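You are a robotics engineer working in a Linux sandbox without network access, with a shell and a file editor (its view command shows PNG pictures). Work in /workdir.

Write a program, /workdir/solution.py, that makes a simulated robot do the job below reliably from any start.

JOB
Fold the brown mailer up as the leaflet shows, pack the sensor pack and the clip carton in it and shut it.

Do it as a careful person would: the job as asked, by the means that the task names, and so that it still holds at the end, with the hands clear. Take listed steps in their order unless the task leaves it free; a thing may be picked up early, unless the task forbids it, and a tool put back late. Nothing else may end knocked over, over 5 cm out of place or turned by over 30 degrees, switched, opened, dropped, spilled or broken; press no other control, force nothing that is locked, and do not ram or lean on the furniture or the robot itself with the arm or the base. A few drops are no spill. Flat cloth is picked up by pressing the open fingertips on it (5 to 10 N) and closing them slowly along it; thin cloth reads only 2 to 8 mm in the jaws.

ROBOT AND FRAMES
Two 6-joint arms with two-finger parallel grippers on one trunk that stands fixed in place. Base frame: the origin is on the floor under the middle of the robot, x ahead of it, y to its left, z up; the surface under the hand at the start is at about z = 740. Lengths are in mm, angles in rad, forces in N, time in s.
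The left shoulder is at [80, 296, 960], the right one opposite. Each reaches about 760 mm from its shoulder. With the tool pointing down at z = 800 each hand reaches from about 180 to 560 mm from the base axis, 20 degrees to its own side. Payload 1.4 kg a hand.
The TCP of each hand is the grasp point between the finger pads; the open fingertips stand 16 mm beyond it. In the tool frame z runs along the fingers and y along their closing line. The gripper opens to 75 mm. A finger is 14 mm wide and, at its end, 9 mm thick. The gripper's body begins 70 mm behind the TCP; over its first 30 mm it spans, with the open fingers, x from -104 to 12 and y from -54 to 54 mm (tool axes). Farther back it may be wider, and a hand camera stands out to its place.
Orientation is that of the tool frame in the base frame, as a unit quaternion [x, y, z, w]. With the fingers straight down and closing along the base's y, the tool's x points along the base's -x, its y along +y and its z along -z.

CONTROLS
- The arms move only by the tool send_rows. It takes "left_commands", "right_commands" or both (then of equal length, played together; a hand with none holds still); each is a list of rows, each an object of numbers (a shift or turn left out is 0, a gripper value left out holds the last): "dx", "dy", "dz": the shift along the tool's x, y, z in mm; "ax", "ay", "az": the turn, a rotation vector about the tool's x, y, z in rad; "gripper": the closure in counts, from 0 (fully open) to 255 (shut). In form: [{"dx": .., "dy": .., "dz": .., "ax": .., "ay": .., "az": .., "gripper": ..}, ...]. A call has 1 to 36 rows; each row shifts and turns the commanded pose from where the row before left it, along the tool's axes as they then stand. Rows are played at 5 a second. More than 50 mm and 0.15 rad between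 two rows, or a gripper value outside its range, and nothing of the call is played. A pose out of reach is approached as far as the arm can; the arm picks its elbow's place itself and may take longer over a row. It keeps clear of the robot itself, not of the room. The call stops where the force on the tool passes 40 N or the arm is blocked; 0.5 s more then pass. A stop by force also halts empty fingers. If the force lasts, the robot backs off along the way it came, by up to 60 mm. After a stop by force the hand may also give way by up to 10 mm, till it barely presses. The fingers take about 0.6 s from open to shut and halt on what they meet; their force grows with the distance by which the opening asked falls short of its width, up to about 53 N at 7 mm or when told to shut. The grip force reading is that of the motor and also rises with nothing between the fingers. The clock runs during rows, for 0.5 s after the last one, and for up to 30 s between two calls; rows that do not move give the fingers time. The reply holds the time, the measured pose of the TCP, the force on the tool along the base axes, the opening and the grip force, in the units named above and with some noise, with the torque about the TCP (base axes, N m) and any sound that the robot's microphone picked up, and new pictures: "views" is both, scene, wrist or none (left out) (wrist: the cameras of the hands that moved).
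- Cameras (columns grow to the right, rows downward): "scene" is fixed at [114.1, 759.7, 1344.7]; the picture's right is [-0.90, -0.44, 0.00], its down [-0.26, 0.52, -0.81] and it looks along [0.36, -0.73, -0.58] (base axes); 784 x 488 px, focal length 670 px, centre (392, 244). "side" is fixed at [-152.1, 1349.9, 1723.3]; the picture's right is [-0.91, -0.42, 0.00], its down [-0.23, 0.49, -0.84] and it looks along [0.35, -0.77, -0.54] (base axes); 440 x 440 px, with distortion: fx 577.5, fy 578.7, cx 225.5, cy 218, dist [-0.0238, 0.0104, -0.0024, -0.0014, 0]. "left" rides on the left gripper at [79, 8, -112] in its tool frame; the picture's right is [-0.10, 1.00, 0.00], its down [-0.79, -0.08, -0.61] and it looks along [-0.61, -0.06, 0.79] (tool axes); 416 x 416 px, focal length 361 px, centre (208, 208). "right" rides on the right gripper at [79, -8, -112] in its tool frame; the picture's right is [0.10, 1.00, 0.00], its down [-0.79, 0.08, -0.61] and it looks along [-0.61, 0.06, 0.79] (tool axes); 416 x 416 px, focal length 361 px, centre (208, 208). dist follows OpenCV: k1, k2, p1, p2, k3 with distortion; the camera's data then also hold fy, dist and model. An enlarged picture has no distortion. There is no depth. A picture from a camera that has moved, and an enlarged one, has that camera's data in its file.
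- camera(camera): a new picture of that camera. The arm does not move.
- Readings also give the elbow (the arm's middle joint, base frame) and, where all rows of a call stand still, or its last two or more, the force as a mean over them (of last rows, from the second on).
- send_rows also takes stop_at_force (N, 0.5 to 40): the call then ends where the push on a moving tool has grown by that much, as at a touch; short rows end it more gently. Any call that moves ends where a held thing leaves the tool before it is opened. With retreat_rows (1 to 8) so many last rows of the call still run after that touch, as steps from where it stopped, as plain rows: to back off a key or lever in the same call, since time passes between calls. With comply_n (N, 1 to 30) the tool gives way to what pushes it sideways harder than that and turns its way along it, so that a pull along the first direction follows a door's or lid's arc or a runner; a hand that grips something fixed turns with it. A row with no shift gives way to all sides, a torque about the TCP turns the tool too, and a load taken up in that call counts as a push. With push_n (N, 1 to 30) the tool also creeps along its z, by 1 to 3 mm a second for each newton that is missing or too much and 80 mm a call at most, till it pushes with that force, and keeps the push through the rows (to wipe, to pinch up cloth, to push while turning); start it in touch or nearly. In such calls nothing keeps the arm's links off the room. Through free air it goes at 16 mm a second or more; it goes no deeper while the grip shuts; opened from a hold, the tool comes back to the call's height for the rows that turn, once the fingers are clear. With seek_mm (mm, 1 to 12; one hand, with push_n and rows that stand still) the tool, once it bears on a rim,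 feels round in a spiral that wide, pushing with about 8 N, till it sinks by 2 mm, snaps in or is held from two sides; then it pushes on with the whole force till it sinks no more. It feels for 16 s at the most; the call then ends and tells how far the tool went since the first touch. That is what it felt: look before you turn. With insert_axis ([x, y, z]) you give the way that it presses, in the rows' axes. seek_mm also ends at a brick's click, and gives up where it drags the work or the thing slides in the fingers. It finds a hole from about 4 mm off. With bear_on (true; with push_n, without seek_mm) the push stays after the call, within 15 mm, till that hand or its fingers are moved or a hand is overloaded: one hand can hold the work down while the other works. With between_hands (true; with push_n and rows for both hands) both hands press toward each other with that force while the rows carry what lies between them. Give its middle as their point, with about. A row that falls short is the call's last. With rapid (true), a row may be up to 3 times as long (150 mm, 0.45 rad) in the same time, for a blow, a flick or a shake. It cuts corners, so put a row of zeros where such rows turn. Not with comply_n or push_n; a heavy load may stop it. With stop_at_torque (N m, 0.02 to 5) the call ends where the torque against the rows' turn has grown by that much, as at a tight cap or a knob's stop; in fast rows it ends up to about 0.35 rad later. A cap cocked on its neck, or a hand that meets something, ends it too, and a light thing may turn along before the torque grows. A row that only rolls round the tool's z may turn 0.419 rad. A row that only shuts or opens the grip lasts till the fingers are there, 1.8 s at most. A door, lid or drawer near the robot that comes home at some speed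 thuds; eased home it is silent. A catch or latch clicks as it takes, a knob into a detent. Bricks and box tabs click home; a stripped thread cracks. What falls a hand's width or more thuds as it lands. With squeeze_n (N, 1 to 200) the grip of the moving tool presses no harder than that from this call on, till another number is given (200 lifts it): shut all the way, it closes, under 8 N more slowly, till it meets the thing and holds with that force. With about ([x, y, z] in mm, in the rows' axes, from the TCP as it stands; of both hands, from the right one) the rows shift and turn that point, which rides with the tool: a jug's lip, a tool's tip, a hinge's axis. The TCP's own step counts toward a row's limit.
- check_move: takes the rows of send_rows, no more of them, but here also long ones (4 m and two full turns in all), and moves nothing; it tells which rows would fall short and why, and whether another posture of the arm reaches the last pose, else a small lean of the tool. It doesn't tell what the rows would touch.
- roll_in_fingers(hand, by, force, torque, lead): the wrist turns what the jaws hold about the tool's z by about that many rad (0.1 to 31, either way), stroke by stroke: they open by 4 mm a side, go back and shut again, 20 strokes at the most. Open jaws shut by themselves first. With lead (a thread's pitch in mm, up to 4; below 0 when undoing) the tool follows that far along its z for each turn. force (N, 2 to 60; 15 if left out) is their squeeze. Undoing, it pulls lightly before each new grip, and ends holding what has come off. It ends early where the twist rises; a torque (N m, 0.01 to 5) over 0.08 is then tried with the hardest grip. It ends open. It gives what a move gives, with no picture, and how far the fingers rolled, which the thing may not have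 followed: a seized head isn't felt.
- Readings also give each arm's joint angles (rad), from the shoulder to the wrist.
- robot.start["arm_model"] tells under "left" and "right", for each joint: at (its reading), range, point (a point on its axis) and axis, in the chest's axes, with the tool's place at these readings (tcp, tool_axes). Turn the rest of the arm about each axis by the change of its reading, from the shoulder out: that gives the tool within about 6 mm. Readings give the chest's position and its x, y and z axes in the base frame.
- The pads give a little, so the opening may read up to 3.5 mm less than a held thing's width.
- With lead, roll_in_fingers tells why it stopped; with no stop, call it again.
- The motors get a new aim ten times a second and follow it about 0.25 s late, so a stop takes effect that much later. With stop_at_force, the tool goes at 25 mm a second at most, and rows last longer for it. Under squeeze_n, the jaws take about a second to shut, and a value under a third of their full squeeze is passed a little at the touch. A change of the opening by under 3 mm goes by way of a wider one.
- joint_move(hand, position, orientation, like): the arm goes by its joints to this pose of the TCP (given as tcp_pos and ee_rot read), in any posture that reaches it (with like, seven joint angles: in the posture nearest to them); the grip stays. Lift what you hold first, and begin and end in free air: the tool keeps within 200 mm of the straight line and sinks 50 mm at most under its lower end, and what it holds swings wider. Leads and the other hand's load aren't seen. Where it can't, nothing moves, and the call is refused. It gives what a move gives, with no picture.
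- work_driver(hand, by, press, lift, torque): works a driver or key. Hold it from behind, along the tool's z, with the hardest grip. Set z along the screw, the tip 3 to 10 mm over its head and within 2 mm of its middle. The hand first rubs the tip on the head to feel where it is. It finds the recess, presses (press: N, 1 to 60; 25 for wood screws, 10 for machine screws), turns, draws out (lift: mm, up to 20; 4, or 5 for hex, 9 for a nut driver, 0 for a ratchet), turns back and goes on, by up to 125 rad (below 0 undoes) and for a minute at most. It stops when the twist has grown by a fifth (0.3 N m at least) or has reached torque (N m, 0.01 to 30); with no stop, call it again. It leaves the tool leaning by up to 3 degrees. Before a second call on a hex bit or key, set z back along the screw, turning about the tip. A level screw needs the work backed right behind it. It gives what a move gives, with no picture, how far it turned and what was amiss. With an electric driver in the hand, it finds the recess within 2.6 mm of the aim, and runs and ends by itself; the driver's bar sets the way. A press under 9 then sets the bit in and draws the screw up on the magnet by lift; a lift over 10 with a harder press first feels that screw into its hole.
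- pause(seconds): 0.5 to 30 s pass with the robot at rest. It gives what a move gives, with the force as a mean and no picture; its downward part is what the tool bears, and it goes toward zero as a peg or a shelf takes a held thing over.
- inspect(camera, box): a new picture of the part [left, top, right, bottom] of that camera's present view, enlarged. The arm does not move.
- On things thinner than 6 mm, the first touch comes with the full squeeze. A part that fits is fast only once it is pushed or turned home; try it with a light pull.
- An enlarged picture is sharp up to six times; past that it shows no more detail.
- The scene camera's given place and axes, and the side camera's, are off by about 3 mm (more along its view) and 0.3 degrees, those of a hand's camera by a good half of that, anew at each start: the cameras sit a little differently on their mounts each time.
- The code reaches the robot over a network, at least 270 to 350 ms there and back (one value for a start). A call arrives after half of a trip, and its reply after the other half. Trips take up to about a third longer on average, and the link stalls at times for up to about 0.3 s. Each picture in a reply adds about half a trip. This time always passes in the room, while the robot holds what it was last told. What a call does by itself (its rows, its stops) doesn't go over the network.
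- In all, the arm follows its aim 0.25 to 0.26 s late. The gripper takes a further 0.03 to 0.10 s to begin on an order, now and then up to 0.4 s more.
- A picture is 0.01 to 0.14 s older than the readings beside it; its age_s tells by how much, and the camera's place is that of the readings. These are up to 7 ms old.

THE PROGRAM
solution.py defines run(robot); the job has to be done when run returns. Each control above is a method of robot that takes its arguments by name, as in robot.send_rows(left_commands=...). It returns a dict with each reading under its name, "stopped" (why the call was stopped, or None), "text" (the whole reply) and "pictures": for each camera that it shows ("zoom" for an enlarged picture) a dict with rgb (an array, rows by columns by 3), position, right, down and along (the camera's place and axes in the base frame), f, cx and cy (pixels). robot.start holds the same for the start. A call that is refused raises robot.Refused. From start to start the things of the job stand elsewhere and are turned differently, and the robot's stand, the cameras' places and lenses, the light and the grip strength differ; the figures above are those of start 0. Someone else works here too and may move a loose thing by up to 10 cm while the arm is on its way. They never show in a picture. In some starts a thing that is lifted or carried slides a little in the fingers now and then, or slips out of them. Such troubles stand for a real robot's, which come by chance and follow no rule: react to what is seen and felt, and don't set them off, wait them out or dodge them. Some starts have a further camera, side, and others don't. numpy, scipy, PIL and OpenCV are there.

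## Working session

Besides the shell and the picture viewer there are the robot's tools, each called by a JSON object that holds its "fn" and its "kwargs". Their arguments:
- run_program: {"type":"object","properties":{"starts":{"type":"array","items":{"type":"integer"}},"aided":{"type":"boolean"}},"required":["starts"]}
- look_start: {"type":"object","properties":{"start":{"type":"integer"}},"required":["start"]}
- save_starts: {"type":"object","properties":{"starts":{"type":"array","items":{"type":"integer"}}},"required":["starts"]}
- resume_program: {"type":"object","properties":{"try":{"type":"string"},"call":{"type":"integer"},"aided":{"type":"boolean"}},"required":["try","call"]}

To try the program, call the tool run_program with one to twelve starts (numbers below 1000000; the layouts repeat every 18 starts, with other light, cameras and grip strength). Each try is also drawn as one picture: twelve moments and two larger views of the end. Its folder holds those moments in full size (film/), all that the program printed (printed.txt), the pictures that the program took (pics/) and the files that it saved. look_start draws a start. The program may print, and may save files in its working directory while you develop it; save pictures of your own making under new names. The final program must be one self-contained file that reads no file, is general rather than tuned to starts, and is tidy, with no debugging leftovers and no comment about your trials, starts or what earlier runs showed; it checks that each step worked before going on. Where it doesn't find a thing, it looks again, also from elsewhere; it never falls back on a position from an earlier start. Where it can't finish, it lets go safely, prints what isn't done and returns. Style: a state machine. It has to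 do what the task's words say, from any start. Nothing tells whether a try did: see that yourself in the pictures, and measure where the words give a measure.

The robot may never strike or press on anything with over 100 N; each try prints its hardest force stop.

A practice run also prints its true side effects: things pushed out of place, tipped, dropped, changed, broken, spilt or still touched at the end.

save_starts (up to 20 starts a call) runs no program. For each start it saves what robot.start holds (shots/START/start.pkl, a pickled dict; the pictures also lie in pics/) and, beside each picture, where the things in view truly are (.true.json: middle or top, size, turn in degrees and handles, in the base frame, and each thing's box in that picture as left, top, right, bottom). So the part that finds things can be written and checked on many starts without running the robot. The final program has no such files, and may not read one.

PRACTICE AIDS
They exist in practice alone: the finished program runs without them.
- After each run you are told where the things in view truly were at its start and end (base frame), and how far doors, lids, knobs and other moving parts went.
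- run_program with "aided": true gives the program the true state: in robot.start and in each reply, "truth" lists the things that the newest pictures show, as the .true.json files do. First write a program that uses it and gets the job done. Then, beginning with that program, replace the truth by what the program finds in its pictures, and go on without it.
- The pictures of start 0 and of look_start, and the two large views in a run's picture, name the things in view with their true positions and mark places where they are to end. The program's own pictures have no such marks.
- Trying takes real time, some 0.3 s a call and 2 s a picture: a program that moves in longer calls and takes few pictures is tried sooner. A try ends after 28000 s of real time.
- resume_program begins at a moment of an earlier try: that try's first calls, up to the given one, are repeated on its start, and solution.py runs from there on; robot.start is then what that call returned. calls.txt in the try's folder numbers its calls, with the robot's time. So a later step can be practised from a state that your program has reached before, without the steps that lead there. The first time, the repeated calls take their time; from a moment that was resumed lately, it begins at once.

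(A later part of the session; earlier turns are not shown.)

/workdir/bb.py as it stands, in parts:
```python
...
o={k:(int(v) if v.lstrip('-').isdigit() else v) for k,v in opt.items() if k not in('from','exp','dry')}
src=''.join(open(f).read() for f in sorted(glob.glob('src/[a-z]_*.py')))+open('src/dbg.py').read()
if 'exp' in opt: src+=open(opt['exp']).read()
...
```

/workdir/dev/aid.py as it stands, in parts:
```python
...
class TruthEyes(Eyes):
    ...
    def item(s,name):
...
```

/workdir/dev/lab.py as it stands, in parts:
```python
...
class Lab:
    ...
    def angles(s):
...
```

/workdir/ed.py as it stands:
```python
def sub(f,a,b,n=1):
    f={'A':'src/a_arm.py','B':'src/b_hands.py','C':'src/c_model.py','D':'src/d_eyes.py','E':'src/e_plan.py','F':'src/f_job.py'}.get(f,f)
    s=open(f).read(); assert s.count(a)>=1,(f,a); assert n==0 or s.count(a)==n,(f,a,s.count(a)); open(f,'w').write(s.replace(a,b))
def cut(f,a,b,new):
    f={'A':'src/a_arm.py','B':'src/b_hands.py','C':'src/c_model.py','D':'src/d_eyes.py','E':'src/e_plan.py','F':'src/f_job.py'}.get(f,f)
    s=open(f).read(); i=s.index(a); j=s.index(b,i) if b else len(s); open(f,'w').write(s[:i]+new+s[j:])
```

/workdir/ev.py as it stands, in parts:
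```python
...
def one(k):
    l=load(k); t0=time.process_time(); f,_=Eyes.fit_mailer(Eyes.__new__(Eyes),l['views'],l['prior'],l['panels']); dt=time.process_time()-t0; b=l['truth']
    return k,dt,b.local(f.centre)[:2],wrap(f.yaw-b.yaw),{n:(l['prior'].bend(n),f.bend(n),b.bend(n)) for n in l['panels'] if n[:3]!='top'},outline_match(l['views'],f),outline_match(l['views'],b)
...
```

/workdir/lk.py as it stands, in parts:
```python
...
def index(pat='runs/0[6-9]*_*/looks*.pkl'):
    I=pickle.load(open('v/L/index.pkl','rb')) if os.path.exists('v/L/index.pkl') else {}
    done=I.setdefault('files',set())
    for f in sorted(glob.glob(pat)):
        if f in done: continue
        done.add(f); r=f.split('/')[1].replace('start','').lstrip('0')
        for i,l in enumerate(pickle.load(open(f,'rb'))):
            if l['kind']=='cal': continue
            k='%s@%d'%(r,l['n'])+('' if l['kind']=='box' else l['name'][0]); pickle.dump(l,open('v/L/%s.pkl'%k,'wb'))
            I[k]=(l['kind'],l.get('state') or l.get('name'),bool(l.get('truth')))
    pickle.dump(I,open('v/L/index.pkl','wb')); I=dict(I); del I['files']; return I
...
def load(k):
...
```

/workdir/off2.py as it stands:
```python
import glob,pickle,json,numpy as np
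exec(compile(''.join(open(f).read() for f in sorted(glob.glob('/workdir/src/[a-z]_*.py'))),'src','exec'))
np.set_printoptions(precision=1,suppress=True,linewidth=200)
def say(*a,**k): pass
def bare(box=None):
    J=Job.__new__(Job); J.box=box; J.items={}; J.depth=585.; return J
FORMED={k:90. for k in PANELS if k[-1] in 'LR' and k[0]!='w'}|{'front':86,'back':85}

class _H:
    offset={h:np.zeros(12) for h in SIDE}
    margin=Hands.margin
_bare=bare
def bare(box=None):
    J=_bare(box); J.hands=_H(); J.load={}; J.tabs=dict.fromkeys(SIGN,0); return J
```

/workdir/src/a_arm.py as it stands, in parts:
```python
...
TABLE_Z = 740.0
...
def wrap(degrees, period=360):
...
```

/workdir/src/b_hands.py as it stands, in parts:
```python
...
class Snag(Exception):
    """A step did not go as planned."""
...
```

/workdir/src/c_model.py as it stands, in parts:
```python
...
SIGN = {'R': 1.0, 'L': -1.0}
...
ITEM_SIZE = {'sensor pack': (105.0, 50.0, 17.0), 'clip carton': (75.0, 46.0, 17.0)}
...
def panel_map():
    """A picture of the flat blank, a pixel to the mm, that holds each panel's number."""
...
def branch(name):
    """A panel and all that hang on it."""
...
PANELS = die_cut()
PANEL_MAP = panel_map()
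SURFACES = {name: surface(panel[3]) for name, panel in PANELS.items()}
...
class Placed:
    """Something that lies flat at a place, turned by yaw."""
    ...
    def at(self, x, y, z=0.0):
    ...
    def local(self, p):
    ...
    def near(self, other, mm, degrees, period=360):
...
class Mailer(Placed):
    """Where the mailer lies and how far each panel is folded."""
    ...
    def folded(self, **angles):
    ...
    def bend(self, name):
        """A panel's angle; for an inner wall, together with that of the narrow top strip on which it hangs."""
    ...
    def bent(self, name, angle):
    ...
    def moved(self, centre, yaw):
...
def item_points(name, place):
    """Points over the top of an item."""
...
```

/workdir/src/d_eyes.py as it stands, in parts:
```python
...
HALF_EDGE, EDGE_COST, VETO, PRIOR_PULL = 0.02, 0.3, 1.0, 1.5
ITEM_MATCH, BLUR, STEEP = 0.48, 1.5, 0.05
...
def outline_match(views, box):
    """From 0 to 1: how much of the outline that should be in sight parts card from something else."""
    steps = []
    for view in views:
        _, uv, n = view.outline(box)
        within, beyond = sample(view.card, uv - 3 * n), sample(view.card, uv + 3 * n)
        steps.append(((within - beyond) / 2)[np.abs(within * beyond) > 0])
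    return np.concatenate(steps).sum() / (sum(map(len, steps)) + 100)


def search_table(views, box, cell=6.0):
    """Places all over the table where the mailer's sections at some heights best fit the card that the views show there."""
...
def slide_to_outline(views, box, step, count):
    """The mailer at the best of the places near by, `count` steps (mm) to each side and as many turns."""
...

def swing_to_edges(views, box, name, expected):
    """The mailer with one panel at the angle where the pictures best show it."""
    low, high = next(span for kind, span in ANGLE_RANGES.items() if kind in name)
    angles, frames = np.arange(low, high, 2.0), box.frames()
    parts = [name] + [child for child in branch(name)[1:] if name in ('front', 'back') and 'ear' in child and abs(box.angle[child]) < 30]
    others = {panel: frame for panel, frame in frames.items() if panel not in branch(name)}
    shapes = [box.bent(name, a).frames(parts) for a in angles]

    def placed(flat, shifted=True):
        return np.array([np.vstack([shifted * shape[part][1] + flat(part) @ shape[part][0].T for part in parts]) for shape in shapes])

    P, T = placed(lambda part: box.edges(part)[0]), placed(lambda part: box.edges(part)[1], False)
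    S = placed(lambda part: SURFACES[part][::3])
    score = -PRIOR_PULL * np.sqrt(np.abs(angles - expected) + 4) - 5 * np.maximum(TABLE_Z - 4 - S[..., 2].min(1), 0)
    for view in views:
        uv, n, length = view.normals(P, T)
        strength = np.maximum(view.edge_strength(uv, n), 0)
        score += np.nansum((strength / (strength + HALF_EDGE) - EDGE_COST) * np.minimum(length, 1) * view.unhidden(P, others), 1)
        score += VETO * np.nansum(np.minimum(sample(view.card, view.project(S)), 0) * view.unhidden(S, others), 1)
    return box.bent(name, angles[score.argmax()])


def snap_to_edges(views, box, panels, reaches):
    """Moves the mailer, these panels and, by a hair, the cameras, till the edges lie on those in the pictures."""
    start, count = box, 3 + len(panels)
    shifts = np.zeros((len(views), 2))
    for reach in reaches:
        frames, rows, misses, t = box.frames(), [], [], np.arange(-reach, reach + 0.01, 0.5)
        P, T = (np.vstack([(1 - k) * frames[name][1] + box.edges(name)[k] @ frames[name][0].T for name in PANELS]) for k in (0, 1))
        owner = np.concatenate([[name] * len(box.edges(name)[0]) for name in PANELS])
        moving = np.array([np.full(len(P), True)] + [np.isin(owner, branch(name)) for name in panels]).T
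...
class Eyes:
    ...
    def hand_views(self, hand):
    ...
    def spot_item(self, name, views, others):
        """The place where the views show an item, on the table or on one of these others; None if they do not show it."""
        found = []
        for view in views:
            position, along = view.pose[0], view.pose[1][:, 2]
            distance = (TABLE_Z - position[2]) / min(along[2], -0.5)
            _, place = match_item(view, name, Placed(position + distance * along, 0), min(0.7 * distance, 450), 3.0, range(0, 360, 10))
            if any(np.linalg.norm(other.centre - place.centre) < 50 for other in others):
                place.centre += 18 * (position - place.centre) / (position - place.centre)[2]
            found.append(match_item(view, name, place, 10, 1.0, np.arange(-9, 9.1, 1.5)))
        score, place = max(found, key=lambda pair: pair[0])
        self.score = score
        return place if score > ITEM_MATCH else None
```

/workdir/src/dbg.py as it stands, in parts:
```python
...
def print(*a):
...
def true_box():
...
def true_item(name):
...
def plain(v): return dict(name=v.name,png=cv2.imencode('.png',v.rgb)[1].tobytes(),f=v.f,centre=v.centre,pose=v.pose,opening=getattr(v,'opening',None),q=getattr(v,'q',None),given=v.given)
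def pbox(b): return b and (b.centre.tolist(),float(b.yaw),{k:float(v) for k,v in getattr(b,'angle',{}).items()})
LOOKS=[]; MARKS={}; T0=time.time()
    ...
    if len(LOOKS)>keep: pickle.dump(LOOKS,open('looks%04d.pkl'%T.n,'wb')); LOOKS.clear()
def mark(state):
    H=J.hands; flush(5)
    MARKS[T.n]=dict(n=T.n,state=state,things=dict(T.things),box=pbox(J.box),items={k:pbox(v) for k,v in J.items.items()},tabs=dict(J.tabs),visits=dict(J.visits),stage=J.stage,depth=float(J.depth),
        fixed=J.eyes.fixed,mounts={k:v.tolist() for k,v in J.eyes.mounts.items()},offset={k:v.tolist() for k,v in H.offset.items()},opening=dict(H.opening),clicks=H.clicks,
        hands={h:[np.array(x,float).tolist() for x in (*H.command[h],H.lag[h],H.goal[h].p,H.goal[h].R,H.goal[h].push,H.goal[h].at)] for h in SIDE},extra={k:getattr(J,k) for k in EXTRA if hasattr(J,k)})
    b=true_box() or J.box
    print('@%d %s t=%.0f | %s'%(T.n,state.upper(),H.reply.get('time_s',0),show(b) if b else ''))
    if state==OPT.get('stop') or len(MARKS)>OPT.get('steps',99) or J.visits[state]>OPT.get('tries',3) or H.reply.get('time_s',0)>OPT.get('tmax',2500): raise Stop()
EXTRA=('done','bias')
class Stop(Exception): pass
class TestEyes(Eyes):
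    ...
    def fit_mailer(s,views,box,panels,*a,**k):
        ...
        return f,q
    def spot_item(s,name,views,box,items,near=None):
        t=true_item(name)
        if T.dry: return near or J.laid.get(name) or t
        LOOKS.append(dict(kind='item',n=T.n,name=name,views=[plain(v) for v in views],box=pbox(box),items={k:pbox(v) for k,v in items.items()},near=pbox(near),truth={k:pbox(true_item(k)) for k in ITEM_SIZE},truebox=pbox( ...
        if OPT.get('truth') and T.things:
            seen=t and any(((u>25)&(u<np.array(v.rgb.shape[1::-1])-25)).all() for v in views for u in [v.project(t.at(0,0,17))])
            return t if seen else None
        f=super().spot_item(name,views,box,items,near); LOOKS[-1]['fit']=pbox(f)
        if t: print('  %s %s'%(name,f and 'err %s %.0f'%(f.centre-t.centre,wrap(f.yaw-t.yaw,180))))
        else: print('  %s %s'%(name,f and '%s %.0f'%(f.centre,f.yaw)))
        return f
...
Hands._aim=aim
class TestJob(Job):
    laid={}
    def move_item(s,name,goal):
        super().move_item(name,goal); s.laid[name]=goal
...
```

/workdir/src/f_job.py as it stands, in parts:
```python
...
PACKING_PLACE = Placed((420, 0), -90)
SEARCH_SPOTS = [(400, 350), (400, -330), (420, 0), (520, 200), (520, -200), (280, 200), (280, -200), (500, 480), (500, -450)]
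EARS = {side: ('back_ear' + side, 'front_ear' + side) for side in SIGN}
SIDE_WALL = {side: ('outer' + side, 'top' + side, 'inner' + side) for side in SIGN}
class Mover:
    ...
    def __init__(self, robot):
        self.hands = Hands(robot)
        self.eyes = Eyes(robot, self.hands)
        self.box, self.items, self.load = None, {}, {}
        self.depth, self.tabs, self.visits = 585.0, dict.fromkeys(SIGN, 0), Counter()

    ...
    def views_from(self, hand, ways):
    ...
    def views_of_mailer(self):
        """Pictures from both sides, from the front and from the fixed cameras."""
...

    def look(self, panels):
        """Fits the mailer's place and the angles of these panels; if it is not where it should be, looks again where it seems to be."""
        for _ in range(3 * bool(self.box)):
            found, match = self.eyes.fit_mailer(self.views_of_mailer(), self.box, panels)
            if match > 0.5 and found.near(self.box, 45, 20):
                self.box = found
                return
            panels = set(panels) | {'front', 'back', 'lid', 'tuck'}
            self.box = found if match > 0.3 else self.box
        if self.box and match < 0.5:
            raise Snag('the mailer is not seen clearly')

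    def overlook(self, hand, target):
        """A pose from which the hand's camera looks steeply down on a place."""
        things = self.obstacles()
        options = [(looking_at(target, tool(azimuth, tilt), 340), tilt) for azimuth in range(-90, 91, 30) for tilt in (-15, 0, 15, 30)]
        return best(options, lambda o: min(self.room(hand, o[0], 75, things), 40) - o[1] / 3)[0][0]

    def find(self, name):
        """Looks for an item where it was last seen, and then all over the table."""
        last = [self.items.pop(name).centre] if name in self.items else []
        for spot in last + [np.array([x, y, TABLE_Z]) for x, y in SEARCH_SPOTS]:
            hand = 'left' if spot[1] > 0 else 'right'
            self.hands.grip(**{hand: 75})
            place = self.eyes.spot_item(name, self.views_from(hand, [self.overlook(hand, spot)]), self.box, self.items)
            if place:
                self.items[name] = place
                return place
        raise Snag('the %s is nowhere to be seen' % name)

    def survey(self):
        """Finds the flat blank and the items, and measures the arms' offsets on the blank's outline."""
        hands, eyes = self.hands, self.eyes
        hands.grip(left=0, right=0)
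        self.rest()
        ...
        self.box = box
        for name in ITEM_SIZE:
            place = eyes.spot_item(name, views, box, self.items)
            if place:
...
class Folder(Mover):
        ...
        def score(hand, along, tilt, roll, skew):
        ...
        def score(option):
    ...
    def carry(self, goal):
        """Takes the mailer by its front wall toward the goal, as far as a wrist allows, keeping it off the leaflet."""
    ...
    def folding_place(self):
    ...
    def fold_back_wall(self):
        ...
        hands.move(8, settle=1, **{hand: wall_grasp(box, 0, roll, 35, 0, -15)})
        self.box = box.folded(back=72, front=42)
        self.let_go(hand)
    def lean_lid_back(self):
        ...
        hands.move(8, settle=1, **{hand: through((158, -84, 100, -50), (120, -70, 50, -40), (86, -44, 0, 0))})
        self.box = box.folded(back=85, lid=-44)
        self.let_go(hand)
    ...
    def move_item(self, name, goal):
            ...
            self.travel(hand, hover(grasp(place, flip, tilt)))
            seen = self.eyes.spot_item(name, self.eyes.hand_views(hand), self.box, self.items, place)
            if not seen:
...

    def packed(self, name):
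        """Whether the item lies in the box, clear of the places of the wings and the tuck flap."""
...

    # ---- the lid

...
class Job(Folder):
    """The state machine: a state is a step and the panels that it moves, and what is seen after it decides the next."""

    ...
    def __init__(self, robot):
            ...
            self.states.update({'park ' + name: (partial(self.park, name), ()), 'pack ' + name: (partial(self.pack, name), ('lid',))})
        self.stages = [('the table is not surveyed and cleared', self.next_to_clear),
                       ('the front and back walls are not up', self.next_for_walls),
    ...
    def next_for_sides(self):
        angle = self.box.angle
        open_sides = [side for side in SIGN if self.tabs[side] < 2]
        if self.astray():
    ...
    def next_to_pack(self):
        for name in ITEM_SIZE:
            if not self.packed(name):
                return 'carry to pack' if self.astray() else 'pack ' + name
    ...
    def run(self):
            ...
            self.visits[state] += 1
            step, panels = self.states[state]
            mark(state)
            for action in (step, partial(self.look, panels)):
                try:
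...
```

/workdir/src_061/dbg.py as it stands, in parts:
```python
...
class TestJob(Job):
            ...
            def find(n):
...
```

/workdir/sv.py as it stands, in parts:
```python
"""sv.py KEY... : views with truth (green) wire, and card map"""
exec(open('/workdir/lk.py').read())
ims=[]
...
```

View /workdir/v/a.png

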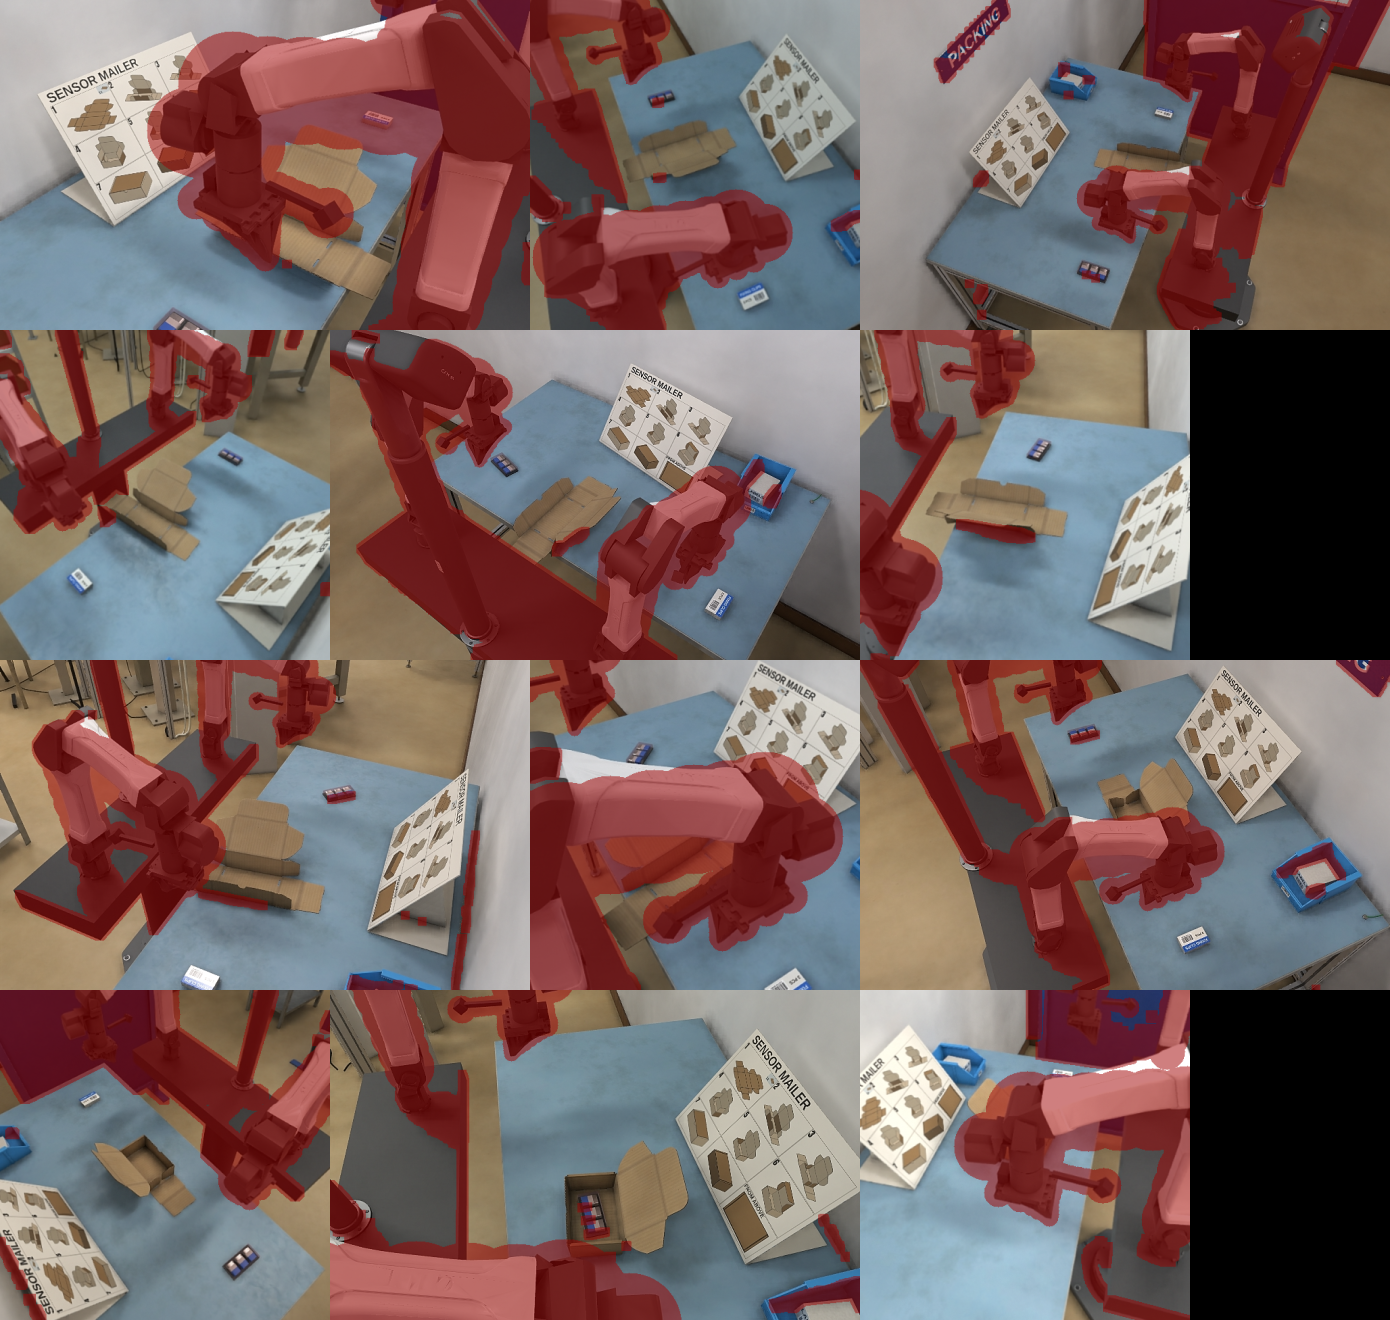

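```bash
cd /workdir && export OMP_NUM_THREADS=1 OPENBLAS_NUM_THREADS=1 && python3 ev.py '61_1@300|61_13@307|61_2@276|61_3@335|61_8@(297|319|372|425)|62_12@335|62_14@(530|594)|62_17@585|62_18@596|62_6@(265|323)|62_7@618' TOL=7.5 | cut -c1-220
```

```text
16 looks 2.4s bad 7 q [0.38, 0.5, 0.69] pos [1.  1.7] f 0.2/1.0 b 0.2/7.6 lid 0.0/76.8 tuck -5.8/10.9 be 0.4/0.5 fe 0.2/0.4 o -0.5/0.9 i 6.6/7.2
61_1@300 lean lid back: [0. 1.] -0.1 q0.65/0.78 b 85>71/83 lid -44>-25/-43
61_2@276 lean lid back: [ 1. -0.] -0.5 q0.55/0.61 lid -44>-30/-42
62_12@335 lean lid back: [ 0. -1.] -0.4 q0.73/0.79 b 85>75/83 lid -44>-31/-43
62_14@530 roll side R: [-1. -1.] -0.0 q0.38/0.89 lid -51>87/-50
62_14@594 roll side L: [-1. -1.] 180.0 q0.58/0.88 lid -50>90/-46
62_17@585 pack sensor pack: [-1. -2.] 0.6 q0.79/0.79 lid -40>-56/-45
62_6@265 fold back wall: [1. 1.] 0.3 q0.58/0.60 tuck 0>-12/0
```

```bash
cd /workdir && export OMP_NUM_THREADS=1 OPENBLAS_NUM_THREADS=1 && cat > t2.py <<'E'
exec(open('/workdir/lk.py').read())
import inspect
src=open('src/d_eyes.py').read(); i=src.index('def swing_to_edges'); j=src.index('def snap_to_edges')
s=src[i:j].replace("    for view in views:\n","    parts_=[score.copy()]\n    for view in views:\n        s0=score.copy()\n").replace("        score += VETO","        s1=score.copy()\n        score += VETO").replace("    return box.bent(name, angles[score.argmax()])","        parts_+=[s1-s0,score-s1]\n    return angles,score,np.array(parts_)").replace('def swing_to_edges','def sw')
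exec(s)
for a in sys.argv[1:]:
    k,n=a.split(':'); l=load(k); b=l['truth']
    A,S,P=sw(l['views'],b,n,l['prior'].bend(n)); i=S.argmax(); t=np.abs(A-b.bend(n)).argmin()
    print(k,n,[v.name for v in l['views']],l['panels']); 
    for j in (i,t): print('  ',A[j],S[j].round(),P[:,j].round().astype(int).tolist())
    print('  peaks',[(A[j].item(),round(S[j])) for j in range(1,len(A)-1) if S[j]>max(S[j-1],S[j+1]) and S[j]>S.max()-60][:10])
E
python3 t2.py 62_14@530:lid 62_14@594:lid 61_2@276:lid 62_17@585:lid 61_1@300:back 62_12@335:back; python3 sv.py 62_14@530 61_2@276 62_12@335 62_17@585
```

```text
62_14@530 lid ['left', 'left', 'right', 'right', 'scene', 'side'] ('outerR', 'topR', 'innerR', 'front', 'back', 'lid')
   90.0 45.0 [-18, 12, 0, 10, 0, 13, 0, 16, -1, 4, 0, 9, 0]
   -50.0 16.0 [-3, 3, 0, 1, 0, 4, -1, 4, 0, 5, 0, 4, 0]
  peaks [(-52.0, 17), (66.0, -14), (90.0, 45), (94.0, 17)]
62_14@594 lid ['left', 'left', 'right', 'right', 'scene', 'side'] ('outerL', 'topL', 'innerL', 'front', 'back', 'lid')
   90.0 43.0 [-18, 12, 0, 8, 0, 12, 0, 16, 0, 3, 0, 9, 0]
   -46.0 23.0 [-4, 4, -1, 3, 0, 5, -1, 4, 0, 5, 0, 8, 0]
  peaks [(-46.0, 23), (90.0, 43), (94.0, 19)]
61_2@276 lid ['left', 'left', 'right', 'right', 'scene', 'side'] ('front', 'back', 'lid', 'tuck')
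   -42.0 -2.0 [-4, 0, 0, -1, 0, 1, 0, 1, 0, 0, 0, 0, 0]
   -42.0 -2.0 [-4, 0, 0, -1, 0, 1, 0, 1, 0, 0, 0, 0, 0]
  peaks [(-42.0, -2), (0.0, -40), (8.0, -42), (12.0, -43), (20.0, -40), (34.0, -50), (62.0, -58), (90.0, -24), (94.0, -25), (102.0, -24)]
62_17@585 lid ['left', 'left', 'right', 'right', 'scene', 'side'] ('lid',)
   -44.0 -7.0 [-4, 0, 0, 0, 0, 0, 0, 0, 0, 0, 0, 1, -3]
   -44.0 -7.0 [-4, 0, 0, 0, 0, 0, 0, 0, 0, 0, 0, 1, -3]
  peaks [(-44.0, -7), (-20.0, -32), (-16.0, -32), (-6.0, -33), (74.0, -44), (92.0, -24), (96.0, -24), (104.0, -28)]
61_1@300 back ['left', 'left', 'right', 'right', 'scene', 'side'] ('front', 'back', 'lid', 'tuck')
   82.0 82.0 [-4, 44, -8, 29, -4, 19, -1, 3, 0, 12, -3, -4, -1]
   82.0 82.0 [-4, 44, -8, 29, -4, 19, -1, 3, 0, 12, -3, -4, -1]
  peaks [(82.0, 82)]
62_12@335 back ['left', 'left', 'right', 'right', 'scene', 'side'] ('front', 'back', 'lid', 'tuck')
   84.0 51.0 [-3, 44, -7, 24, -5, 21, -4, 4, 0, 0, -12, -5, -6]
   82.0 44.0 [-4, 45, -8, 21, -6, 18, -4, 5, -1, 1, -13, -5, -6]
  peaks [(84.0, 51)]
```

View /workdir/v/a.png

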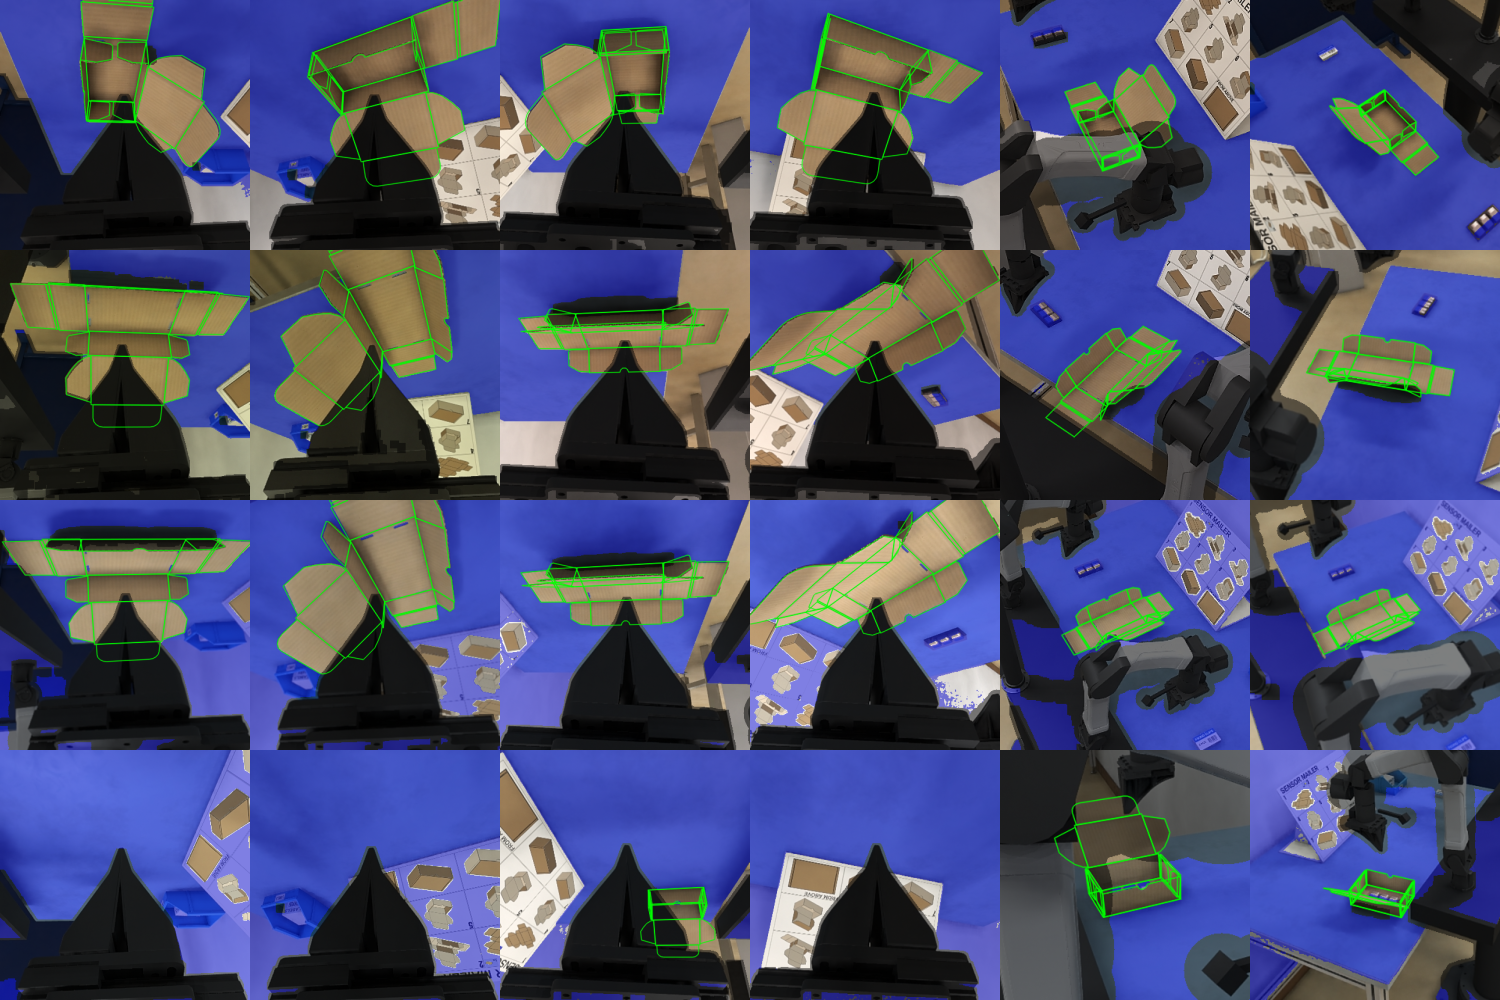

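```bash
cd /workdir && export OMP_NUM_THREADS=1 OPENBLAS_NUM_THREADS=1 && python3 - <<'E'
from ed import *
sub('D',"""    parts = [name] + [child for child in branch(name)[1:] if name in ('front', 'back') and 'ear' in child and abs(box.angle[child]) < 30]
""","""    parts = [name] + [flap for flap in FLAPS if PANELS[flap][0] == name and abs(box.angle[flap]) < 30]
""")
sub('C',"PANEL_MAP = panel_map()","FLAPS = [name for name in PANELS if 'ear' in name or 'wing' in name or name == 'tuck']\nPANEL_MAP = panel_map()")
E
time python3 ev.py '.' TOL=7.5 N=60 | grep -v 'q0\.[0-9]*/-\?0\.[01]' | cut -c1-220
```

```text
472 looks 1.0s bad 29 q [0.14, 0.59, 0.86] pos [0.8 1.8] f 0.3/1.1 b 0.2/0.8 lid 0.1/4.7 tuck -0.5/3.7 be 0.1/0.6 fe 0.4/1.1 o 0.3/1.4 i -1.1/8.3 w 0.3/1.3
61_1@300 lean lid back: [0. 1.] -0.1 q0.65/0.78 b 85>71/83 lid -44>-25/-43
61_10@248 lean lid back: [-0.  1.] -0.5 q0.80/0.85 lid -44>-34/-43
61_2@276 lean lid back: [ 1. -0.] -0.5 q0.55/0.61 lid -44>-30/-42
61_3@554 roll side R: [ 0. -0.] 0.1 q0.75/0.73 iR 180>155/179
62_12@335 lean lid back: [ 0. -1.] -0.4 q0.73/0.79 b 85>75/83 lid -44>-31/-43
62_14@630 pack sensor pack: [-0.  5.] 0.5 q0.41/0.43 lid -46>-60/-51
62_17@585 pack sensor pack: [-1. -2.] 0.5 q0.79/0.79 lid -40>-56/-45
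62_31@581 pack sensor pack: [ 0. -1.] -0.1 q0.76/0.88 lid -41>-53/-44
62_6@501 roll side R: [-0.  1.] 0.1 q0.85/0.84 iR 180>157/180
62_6@597 pack sensor pack: [-348.  462.] 5.5 q0.21/0.58 lid -43>97/-44
62_9@576 pack sensor pack: [ 417. -261.] -85.3 q0.21/0.46 lid -41>-58/-44
real	4m29.975s
user	8m44.589s
sys	0m7.230s
```

```bash
cd /workdir && export OMP_NUM_THREADS=1 OPENBLAS_NUM_THREADS=1 && cat > t3.py <<'E'
exec(open('/workdir/lk.py').read())
for k in sys.argv[1:]:
    l=load(k); views=l['views']; box=l['prior']; b=l['truth']; panels=[n for n in PANELS if n in l['panels'] and n[:3]!='top']
    sh=lambda t,f:print('  ',t,b.local(f.centre)[:2],'%.1f'%wrap(f.yaw-b.yaw),' '.join('%s=%.0f'%(n,f.bend(n)) for n in dict.fromkeys(panels+['back','tuck'])),'q%.2f'%outline_match(views,f))
    print(k); sh('truth',b); sh('prior',box)
    f=slide_to_outline(views, slide_to_outline(views, box, 7, 5), 2.5, 3); sh('slide',f)
    for _ in range(2):
        for name in panels: f=swing_to_edges(views,f,name,box.bend(name))
        sh('swing',f); f=slide_to_outline(views,f,2,2); sh('slide',f); f=snap_to_edges(views,f,panels,(5,4,3)); sh('snap',f)
E
python3 t3.py 61_1@300 61_2@276 62_31@581; python3 t2.py 61_1@300:lid 61_2@276:lid 62_31@581:lid
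```

```text
61_1@300
   truth [0. 0.] 0.0 front=52 back=83 lid=-43 tuck=1 q0.78
   prior [-0. -1.] 0.0 front=52 back=85 lid=-44 tuck=0 q0.61
   slide [0.  1.5] 0.0 front=52 back=85 lid=-44 tuck=0 q0.69
   swing [0.  1.5] 0.0 front=54 back=72 lid=-28 tuck=2 q0.65
   slide [2.  1.5] 0.0 front=54 back=72 lid=-28 tuck=2 q0.65
   snap [0.2 1.1] -0.0 front=52 back=69 lid=-23 tuck=-2 q0.64
   swing [0.2 1.1] -0.0 front=54 back=70 lid=-24 tuck=-2 q0.65
   slide [2.2 1.1] -0.0 front=54 back=70 lid=-24 tuck=-2 q0.66
   snap [0.5 1. ] -0.1 front=52 back=71 lid=-25 tuck=-5 q0.65
61_2@276
   truth [0. 0.] 0.0 front=56 back=83 lid=-42 tuck=1 q0.61
   prior [-0. -1.] 0.0 front=56 back=85 lid=-44 tuck=0 q0.53
   slide [2.5 1.5] 0.0 front=56 back=85 lid=-44 tuck=0 q0.57
   swing [2.5 1.5] 0.0 front=56 back=74 lid=-28 tuck=-2 q0.50
   slide [ 0.5 -0.5] 0.0 front=56 back=74 lid=-28 tuck=-2 q0.52
   snap [ 0.8 -0.2] -0.5 front=55 back=74 lid=-28 tuck=-5 q0.54
   swing [ 0.8 -0.2] -0.5 front=58 back=72 lid=-26 tuck=-2 q0.51
   slide [ 0.8 -2.2] -0.5 front=58 back=72 lid=-26 tuck=-2 q0.52
   snap [ 0.8 -0.3] -0.5 front=55 back=75 lid=-30 tuck=-3 q0.55
62_31@581
   truth [0. 0.] 0.0 lid=-44 back=85 tuck=1 q0.88
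   prior [-8.5 -4.9] 6.0 lid=-41 back=91 tuck=1 q0.16
   slide [ 0.7 -1.4] -0.2 lid=-41 back=91 tuck=1 q0.68
   swing [ 0.7 -1.4] -0.2 lid=-52 back=91 tuck=1 q0.76
   slide [ 0.7 -1.4] -0.2 lid=-52 back=91 tuck=1 q0.76
   snap [ 0.4 -1.1] -0.0 lid=-53 back=91 tuck=1 q0.76
   swing [ 0.4 -1.1] -0.0 lid=-52 back=91 tuck=1 q0.76
   slide [ 0.4 -1.1] -0.7 lid=-52 back=91 tuck=1 q0.76
   snap [ 0.4 -1.1] -0.1 lid=-53 back=91 tuck=1 q0.76
61_1@300 lid ['left', 'left', 'right', 'right', 'scene', 'side'] ('front', 'back', 'lid', 'tuck')
   -42.0 164.0 [-4, 30, -9, 47, -4, 46, 0, 28, -1, 21, -1, 11, 0]
   -44.0 127.0 [-3, 29, -7, 45, -8, 26, -1, 33, -8, 21, -4, 12, -8]
  peaks [(-42.0, 164)]
61_2@276 lid ['left', 'left', 'right', 'right', 'scene', 'side'] ('front', 'back', 'lid', 'tuck')
   -42.0 166.0 [-4, 21, -3, 38, 0, 49, -1, 48, -1, 13, -2, 9, 0]
   -42.0 166.0 [-4, 21, -3, 38, 0, 49, -1, 48, -1, 13, -2, 9, 0]
  peaks [(-42.0, 166)]
62_31@581 lid ['left', 'left', 'right', 'right', 'scene', 'side'] ('lid',)
   -44.0 207.0 [-4, 53, -11, 37, -3, 60, -6, 41, 0, 32, 0, 8, 0]
   -44.0 207.0 [-4, 53, -11, 37, -3, 60, -6, 41, 0, 32, 0, 8, 0]
  peaks [(-44.0, 207)]
```

```bash
cd /workdir && export OMP_NUM_THREADS=1 OPENBLAS_NUM_THREADS=1 && cat > t4.py <<'E'
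import sys
a=sys.argv[1:]; sys.argv=sys.argv[:1]
exec(open('t2.py').read())
for k in a:
    l=load(k); b=l['truth']; print(k,{n:(round(v),round(l['prior'].angle[n])) for n,v in b.angle.items() if v or l['prior'].angle[n]})
    for tag,bb in (('truth',b),('prior',l['prior']),('truth+1.5',b.moved(b.at(0,1.5),b.yaw))):
        A,S,P=sw(l['views'],bb,'back',85); m=(A>64)&(A<92); print(tag,dict(zip(A[m].astype(int).tolist(),S[m].round().astype(int).tolist())))
        for x in (72,82): print('    ',x,P[:,A==x].ravel().round().astype(int).tolist())
E
python3 t4.py 61_1@300 61_2@276
```

```text
61_1@300 {'front': (52, 52), 'back': (83, 85), 'lid': (-43, -44), 'tuck': (1, 0), 'back_earR': (-19, 0), 'outerR': (0, 0), 'topR': (0, 0), 'innerR': (0, 0), 'wingR': (1, 1), 'back_earL': (-19, 0), 'outerL': (0, 0), 'wingL': (0, 0)}
truth {66: 0, 68: 8, 70: 15, 72: 15, 74: 11, 76: 24, 78: 42, 80: 66, 82: 82, 84: 81, 86: 55, 88: 16, 90: -6}
     72 [-6, 36, -9, 1, -8, 19, -3, -14, 0, 12, -6, -3, -4]
     82 [-4, 44, -8, 29, -4, 19, -1, 3, 0, 12, -3, -4, -1]
prior {66: 31, 68: 33, 70: 34, 72: 23, 74: 15, 76: 14, 78: 16, 80: 23, 82: 20, 84: 4, 86: -28, 88: -53, 90: -63}
     72 [-6, 25, -9, 5, -6, 22, 0, -9, 0, 9, -3, -6, 0]
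     82 [-4, 25, -9, 13, -6, 8, 0, -4, 0, 6, -2, -6, 0]
truth+1.5 {66: -15, 68: 3, 70: 8, 72: 13, 74: 7, 76: 10, 78: 28, 80: 49, 82: 74, 84: 89, 86: 82, 88: 49, 90: 15}
     72 [-6, 33, -9, -1, -8, 24, -3, -14, 0, 12, -6, -4, -4]
     82 [-4, 45, -6, 28, -3, 15, -2, -2, 0, 12, -3, -5, -2]
61_2@276 {'front': (56, 56), 'back': (83, 85), 'lid': (-42, -44), 'tuck': (1, 0), 'back_earR': (-19, 0), 'outerR': (0, 1), 'wingR': (0, 0), 'back_earL': (-19, 0), 'outerL': (0, 0), 'wingL': (0, 0)}
truth {66: -23, 68: -4, 70: 9, 72: 19, 74: 20, 76: 11, 78: 22, 80: 42, 82: 65, 84: 78, 86: 68, 88: 36, 90: 0}
     72 [-6, 19, -2, -4, -4, 28, -3, -12, 0, -5, 0, 7, 0]
     82 [-4, 32, -1, 21, -2, 16, -1, -1, 0, 0, 0, 6, 0]
prior {66: -4, 68: 13, 70: 20, 72: 22, 74: 14, 76: -1, 78: -1, 80: 5, 82: 10, 84: 2, 86: -18, 88: -48, 90: -70}
     72 [-6, 13, -4, -4, -6, 36, 0, -10, 0, -3, 0, 7, 0]
     82 [-4, 23, -5, 8, -7, 4, 0, -5, 0, -2, 0, -2, 0]
truth+1.5 {66: -35, 68: -25, 70: -5, 72: 4, 74: 11, 76: 7, 78: 2, 80: 18, 82: 41, 84: 62, 86: 70, 88: 55, 90: 23}
     72 [-6, 15, -2, -7, -5, 25, -3, -16, 0, -5, 0, 7, 0]
     82 [-4, 29, 0, 12, -3, 12, -2, -8, 0, 0, 0, 6, 0]
```

```bash
cd /workdir && export OMP_NUM_THREADS=1 OPENBLAS_NUM_THREADS=1 && cat > t5.py <<'E'
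exec(open('/workdir/lk.py').read())
import collections,re
I=index(); D=collections.defaultdict(lambda:collections.defaultdict(list)); N=collections.Counter()
for k,v in I.items():
    if v[0]=='box' and v[2] and k[:2] in('61','62'):
        l=pickle.load(open('v/L/%s.pkl'%k,'rb')); p,t=Mailer(*l['prior']),Mailer(*l['truth']); N[v[1]]+=1
        for n in PANELS:
            if n[:3]!='top': D[v[1]][n+('' if n in l['panels'] else '*')].append((p.bend(n),t.bend(n)))
sh=lambda k:k.replace('front','f').replace('back','b').replace('_ear','e').replace('outer','o').replace('inner','i').replace('wing','w')
for s,d in D.items():
    out=[]
    for n,v in d.items():
        v=np.array(v); e=v[:,1]-v[:,0]
        if np.abs(e).max()>3: out.append('%s %.0f>%.0f(%+.0f..%+.0f)'%(sh(n),*np.median(v,0),e.min(),e.max()))
    print(s,N[s],'|',', '.join(out))
E
python3 t5.py
```

```text
survey 22 | 
park sensor pack 18 | 
park clip carton 20 | 
pry front wall 34 | f 20>17(-18..+7)
raise front wall 21 | f 58>62(-5..+6)
carry to fold 21 | f 65>62(-5..+2)
fold back wall 21 | f 42>55(+9..+15), b 72>68(-5..-3)
lean lid back 21 | lid -44>-43(-0..+5), beR* 0>-19(-22..-18), beL* 0>-19(-22..-18)
fold front wall 21 | b 83>81(-6..-1), feL* 0>-1(-3..-1)
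carry to pack 41 | f 87>87(-11..+11), b 80>78(-11..+2), lid -43>-43(-6..+2), tuck* 1>1(-0..+26), beR* -18>-16(-1..+5), beL* -18>-18(-5..+10)
fold ears R 30 | f 87>70(-17..+2), b 77>74(-9..+5), lid -42>-45(-5..+0), feR 86>85(-86..+10), beR 86>85(-10..+7)
fold ears L 32 | f 70>74(-5..+11), b 75>69(-11..+9), lid -45>-45(-3..+6), beR* 85>83(-19..+10), oR* 0>0(-0..+11), iR* 0>0(-1..+43), feL 86>85(-2..+10), beL 86>83(-6..+6)
square walls R 19 | f 85>88(+1..+3), lid -46>-46(-4..+0), beR 86>85(-7..-1)
pry side R 19 | 
roll side R 25 | f 87>86(-12..+4), b 83>83(-10..+11), lid -46>-44(-5..+31), feR* 88>90(-11..+9), beR* 85>90(-10..+20), oR 90>90(-50..+40), iR 180>180(-88..+20), feL* 87>86(-19..+0)
square walls L 3 | 
pry side L 11 | 
roll side L 11 | lid -46>-41(+1..+7), feL* 98>90(-11..+4), beL* 93>90(-6..+10)
pack sensor pack 22 | f* 88>87(-6..+5), b* 88>84(-8..+8), lid -42>-44(-5..+88), iR* 180>179(-6..+1), iL* 180>179(-7..+0), wL* 0>-0(-4..+0)
pack clip carton 10 | 
fold wings 8 | wL 58>60(-0..+4)
fold tuck 9 | f* 87>87(-5..+0), b* 84>84(-4..+0), lid 0>-2(-2..+3), tuck 60>60(-13..+4), wR 60>59(-5..+0), wL 60>59(-5..+0)
lower lid 10 | tuck 61>56(-10..+0)
tuck in 7 | tuck 94>94(-4..+3)
press lid 7 | tuck 84>81(-4..-2)
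```

```bash
cd /workdir && export OMP_NUM_THREADS=1 OPENBLAS_NUM_THREADS=1 && cp -r src src_062 && python3 - <<'E'
from ed import *
sub('D',"""        self.score = score
        return place if score > ITEM_MATCH else None""","""        self.score = score  #DBG
        return place if score > ITEM_MATCH else None""")
sub('F',"self.box, self.items, self.load = None, {}, {}","self.box, self.items, self.load, self.contents = None, {}, {}, []")
cut('F',"    def look(self, panels):","    def overlook(",'''    def locked(self, side):
        return self.tabs[side] >= 2 and self.box.angle['outer' + side] > 75

    def look(self, *panels):
        """Fits the mailer's place and the angles of these panels; if it is not where it should be, looks again where it seems to be."""
        for _ in range(3 * bool(self.box)):
            found, match = self.eyes.fit_mailer(self.views_of_mailer(), self.box, panels)
            seen, self.box = match > 0.5 and found.near(self.box, 45, 20), found if match > 0.3 else self.box
            for side in filter(self.locked, SIGN):
                self.box = self.box.folded(**dict.fromkeys(SIDE_WALL[side] + EARS[side], 90))
            if seen:
                return
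            panels += WALLS
        if self.box and match < 0.5:
            raise Snag('the mailer is not seen clearly')

    def spot(self, name, views):
        supports = [place for other, place in self.items.items() if other != name] + [self.box] * len(self.contents)
        return self.eyes.spot_item(name, views, supports)

''')
sub('F',"place = self.eyes.spot_item(name, self.views_from(hand, [self.overlook(hand, spot)]), self.box, self.items)","place = self.spot(name, self.views_from(hand, [self.overlook(hand, spot)]))")
sub('F',"place = eyes.spot_item(name, views, box, self.items)","place = self.spot(name, views)")
sub('F',"seen = self.eyes.spot_item(name, self.eyes.hand_views(hand), self.box, self.items, place)","seen = self.spot(name, self.eyes.hand_views(hand))")
sub('F',"""EARS = {side:""","""WALLS = ('front', 'back', 'lid', 'tuck')
EARS = {side:""")
sub('F',"self.box = box.folded(back=85, lid=-44)","self.box = box.folded(back=83, lid=-43, back_earR=-19, back_earL=-19)")
sub('F',"self.box = box.folded(back=72, front=42)","self.box = box.folded(back=68, front=55)")
cut('F',"    def packed(self, name):","    # ---- the lid",'''    def note_packed(self, name):
        """Looks whether the item lies in the box, clear of the places of the wings and the tuck flap."""
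        corners = self.box.local(item_points(name, self.find(name)))[:, :2]
        if (np.abs(corners - [0, 4]) < (65, 39.5)).all():
            self.contents.append(name)
            del self.items[name]

    def pack(self, name):
        self.find(name)
        self.move_item(name, Placed(self.box.at(0, 1), self.box.yaw, TABLE_Z + 2 + 17 * len(self.contents)))

''')
cut('F','''    """The state machine:''',"        self.stages = ",'''    """The state machine: a state is a step and the looks at its result, and what they show decides the next."""

    TRIES = 6

    def __init__(self, robot):
        super().__init__(robot)
        self.stage = 0
        see_front, see_walls = partial(self.look, 'front'), partial(self.look, *WALLS, 'back_earR', 'back_earL')
        see_sides = partial(self.look, *WALLS, *EARS['R'], *EARS['L'], *SIDE_WALL['R'], *SIDE_WALL['L'])
        see_lid, see_wings = partial(self.look, *WALLS), partial(self.look, *WALLS, 'wingR', 'wingL')
        self.states = {
            'survey': (self.survey,),
            'pry front wall': (self.pry_front, see_front),
            'raise front wall': (self.raise_front, see_front),
            'carry to fold': (lambda: self.carry(self.folding_place()), see_front),
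            'fold back wall': (self.fold_back_wall, see_walls),
            'lean lid back': (self.lean_lid_back, see_walls),
            'fold front wall': (self.fold_front_wall, see_walls),
            'carry to pack': (partial(self.carry, PACKING_PLACE), see_walls),
            'fold wings': (self.fold_wings, see_wings),
            'fold tuck': (self.fold_tuck, see_wings),
            'lower lid': (self.lower_lid, see_wings),
            'tuck in': (self.tuck_in, see_lid),
            'press lid': (self.press_lid, see_lid),
        }
        for side in SIGN:
            self.states.update({
                'fold ears ' + side: (partial(self.fold_ears, side), see_sides),
                'square walls ' + side: (partial(self.square_walls, side), see_sides),
                'pry side ' + side: (partial(self.pry_side, side), see_sides),
                'roll side ' + side: (partial(self.roll_side, side), see_sides),
            })
        for name in ITEM_SIZE:
            self.states.update({
                'park ' + name: (partial(self.park, name), self.look),
                'pack ' + name: (partial(self.pack, name), see_lid, partial(self.note_packed, name)),
            })
''')
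sub('F',"open_sides = [side for side in SIGN if self.tabs[side] < 2]","open_sides = [side for side in SIGN if not self.locked(side)]")
sub('F',"if not self.packed(name):","if name not in self.contents:")
sub('F',"""            step, panels = self.states[state]
            mark(state)
            for action in (step, partial(self.look, panels)):""","""            mark(state)
            for action in self.states[state]:""")
# harness
cut('src/dbg.py',"    def spot_item(s,","OFFS=",'''    def spot_item(s,name,views,others):
        t=true_item(name)
        if T.dry: return J.laid.get(name) or t
        LOOKS.append(dict(kind='item',n=T.n,name=name,views=[plain(v) for v in views],box=pbox(J.box),items={k:pbox(v) for k,v in J.items.items()},near=None,truth={k:pbox(true_item(k)) for k in ITEM_SIZE},truebox=pbox(true_box())))
        f=super().spot_item(name,views,others); LOOKS[-1]['fit']=pbox(f)
        if not f or s.score<.6 or t and not f.near(t,5,4): print('  #%d %s %.2f %s'%(T.n,name,s.score,f and ('err %s %.0f'%(f.centre-t.centre,wrap(f.yaw-t.yaw,180)) if t else '%s %.0f'%(f.centre,f.yaw))))
        return f
''')
sub('src/dbg.py',"EXTRA=('done','bias')","EXTRA=('contents','bias')")
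sub('src/dbg.py',"extra={k:getattr(J,k) for k in EXTRA if hasattr(J,k)}","extra={k:pickle.loads(pickle.dumps(getattr(J,k))) for k in EXTRA if hasattr(J,k)}")
sub('src/dbg.py',"class TestJob(Job):","_search=search_table\ndef search_table(views,box): return [true_box()] if T.dry else _search(views,box)\nclass TestJob(Job):")
sub('ev.py',"l=load(k); t0=","""l=load(k); s=I[k][1]; ears=EARS['R']+EARS['L']
    if k[:2] in('60','61','62'):
        if s=='lean lid back': l['prior']=l['prior'].folded(back=83,lid=-43,back_earR=-19,back_earL=-19)
        l['panels']=WALLS+ears+SIDE_WALL['R']+SIDE_WALL['L'] if s[-2:] in(' R',' L') else WALLS+('back_earR','back_earL') if s in('fold back wall','lean lid back','fold front wall','carry to pack') else WALLS+('wingR','wingL') if s in('fold wings','fold tuck','lower lid') else WALLS if s[:4] in('pack','tuck','pres') else l['panels']
    t0=""")
E
python3 bb.py dry=0,7 | head -30; time python3 ev.py '@[2-9]\d\d' TOL=7.5 N=90 | grep -v 'q0\.[0-9]*/-\?0\.[01]' | cut -c1-200
```

```text
== dry 0
@434 ROLL SIDE R
  #443 ear holder 30  
@502 ROLL SIDE L
  #511 ear holder 30  
@626 FOLD TUCK
  #626 holder 13  
@710 PRESS LID
END #729 t=0 cpu=20 real=7199..7218 | 487,204,-165 
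margins 
== dry 7
@434 ROLL SIDE R
  #443 ear holder 30  
@502 ROLL SIDE L
  #511 ear holder 30  
@626 FOLD TUCK
  #626 holder 13  
@710 PRESS LID
END #729 t=0 cpu=23 real=7218..7241 | 340,151,-169 
margins 
356 looks 1.7s bad 27 q [0.13, 0.38, 0.86] pos [0.9 1.7] f 0.5/1.1 b 0.1/0.7 lid 0.5/1.2 tuck -1.3/2.9 be 0.1/3.9 fe 0.2/5.5 o 0.7/1.3 i -0.9/6.2 w 0.3/1.7
61_16@626 roll side R: [-0. -1.] -0.4 q0.52/0.74 f 83>100/87 feR 86>76/88 feL 84>-0/84
61_3@554 roll side R: [ 1. -0.] 0.2 q0.75/0.73 iR 180>155/179
61_8@518 roll side R: [-2. -1.] -0.3 q0.71/0.70 beR 90>89/80
62_6@501 roll side R: [0. 1.] 0.3 q0.86/0.84 beR 90>100/90 feR 99>97/90 iR 180>157/180
62_6@529 pry side L: [0. 1.] 0.3 q0.86/0.83 beR 90>99/90 iR 180>157/180
62_6@565 roll side L: [1. 1.] 0.8 q0.86/0.83 beR 90>99/90 iR 180>157/180
62_6@597 pack sensor pack: [-205.  -93.] -170.4 q0.35/0.58 f 88>108/88 lid -43>-12/-44
62_7@810 tuck in: [ 0. -1.] -0.5 q0.86/0.92 lid 73>97/73 tuck 94>77/94
62_9@576 pack sensor pack: [ 417. -261.] -85.5 q0.20/0.46 f 88>103/83 b 91>91/83 lid -41>-57/-44
real	5m14.699s
user	10m16.529s
sys	0m4.485s
```

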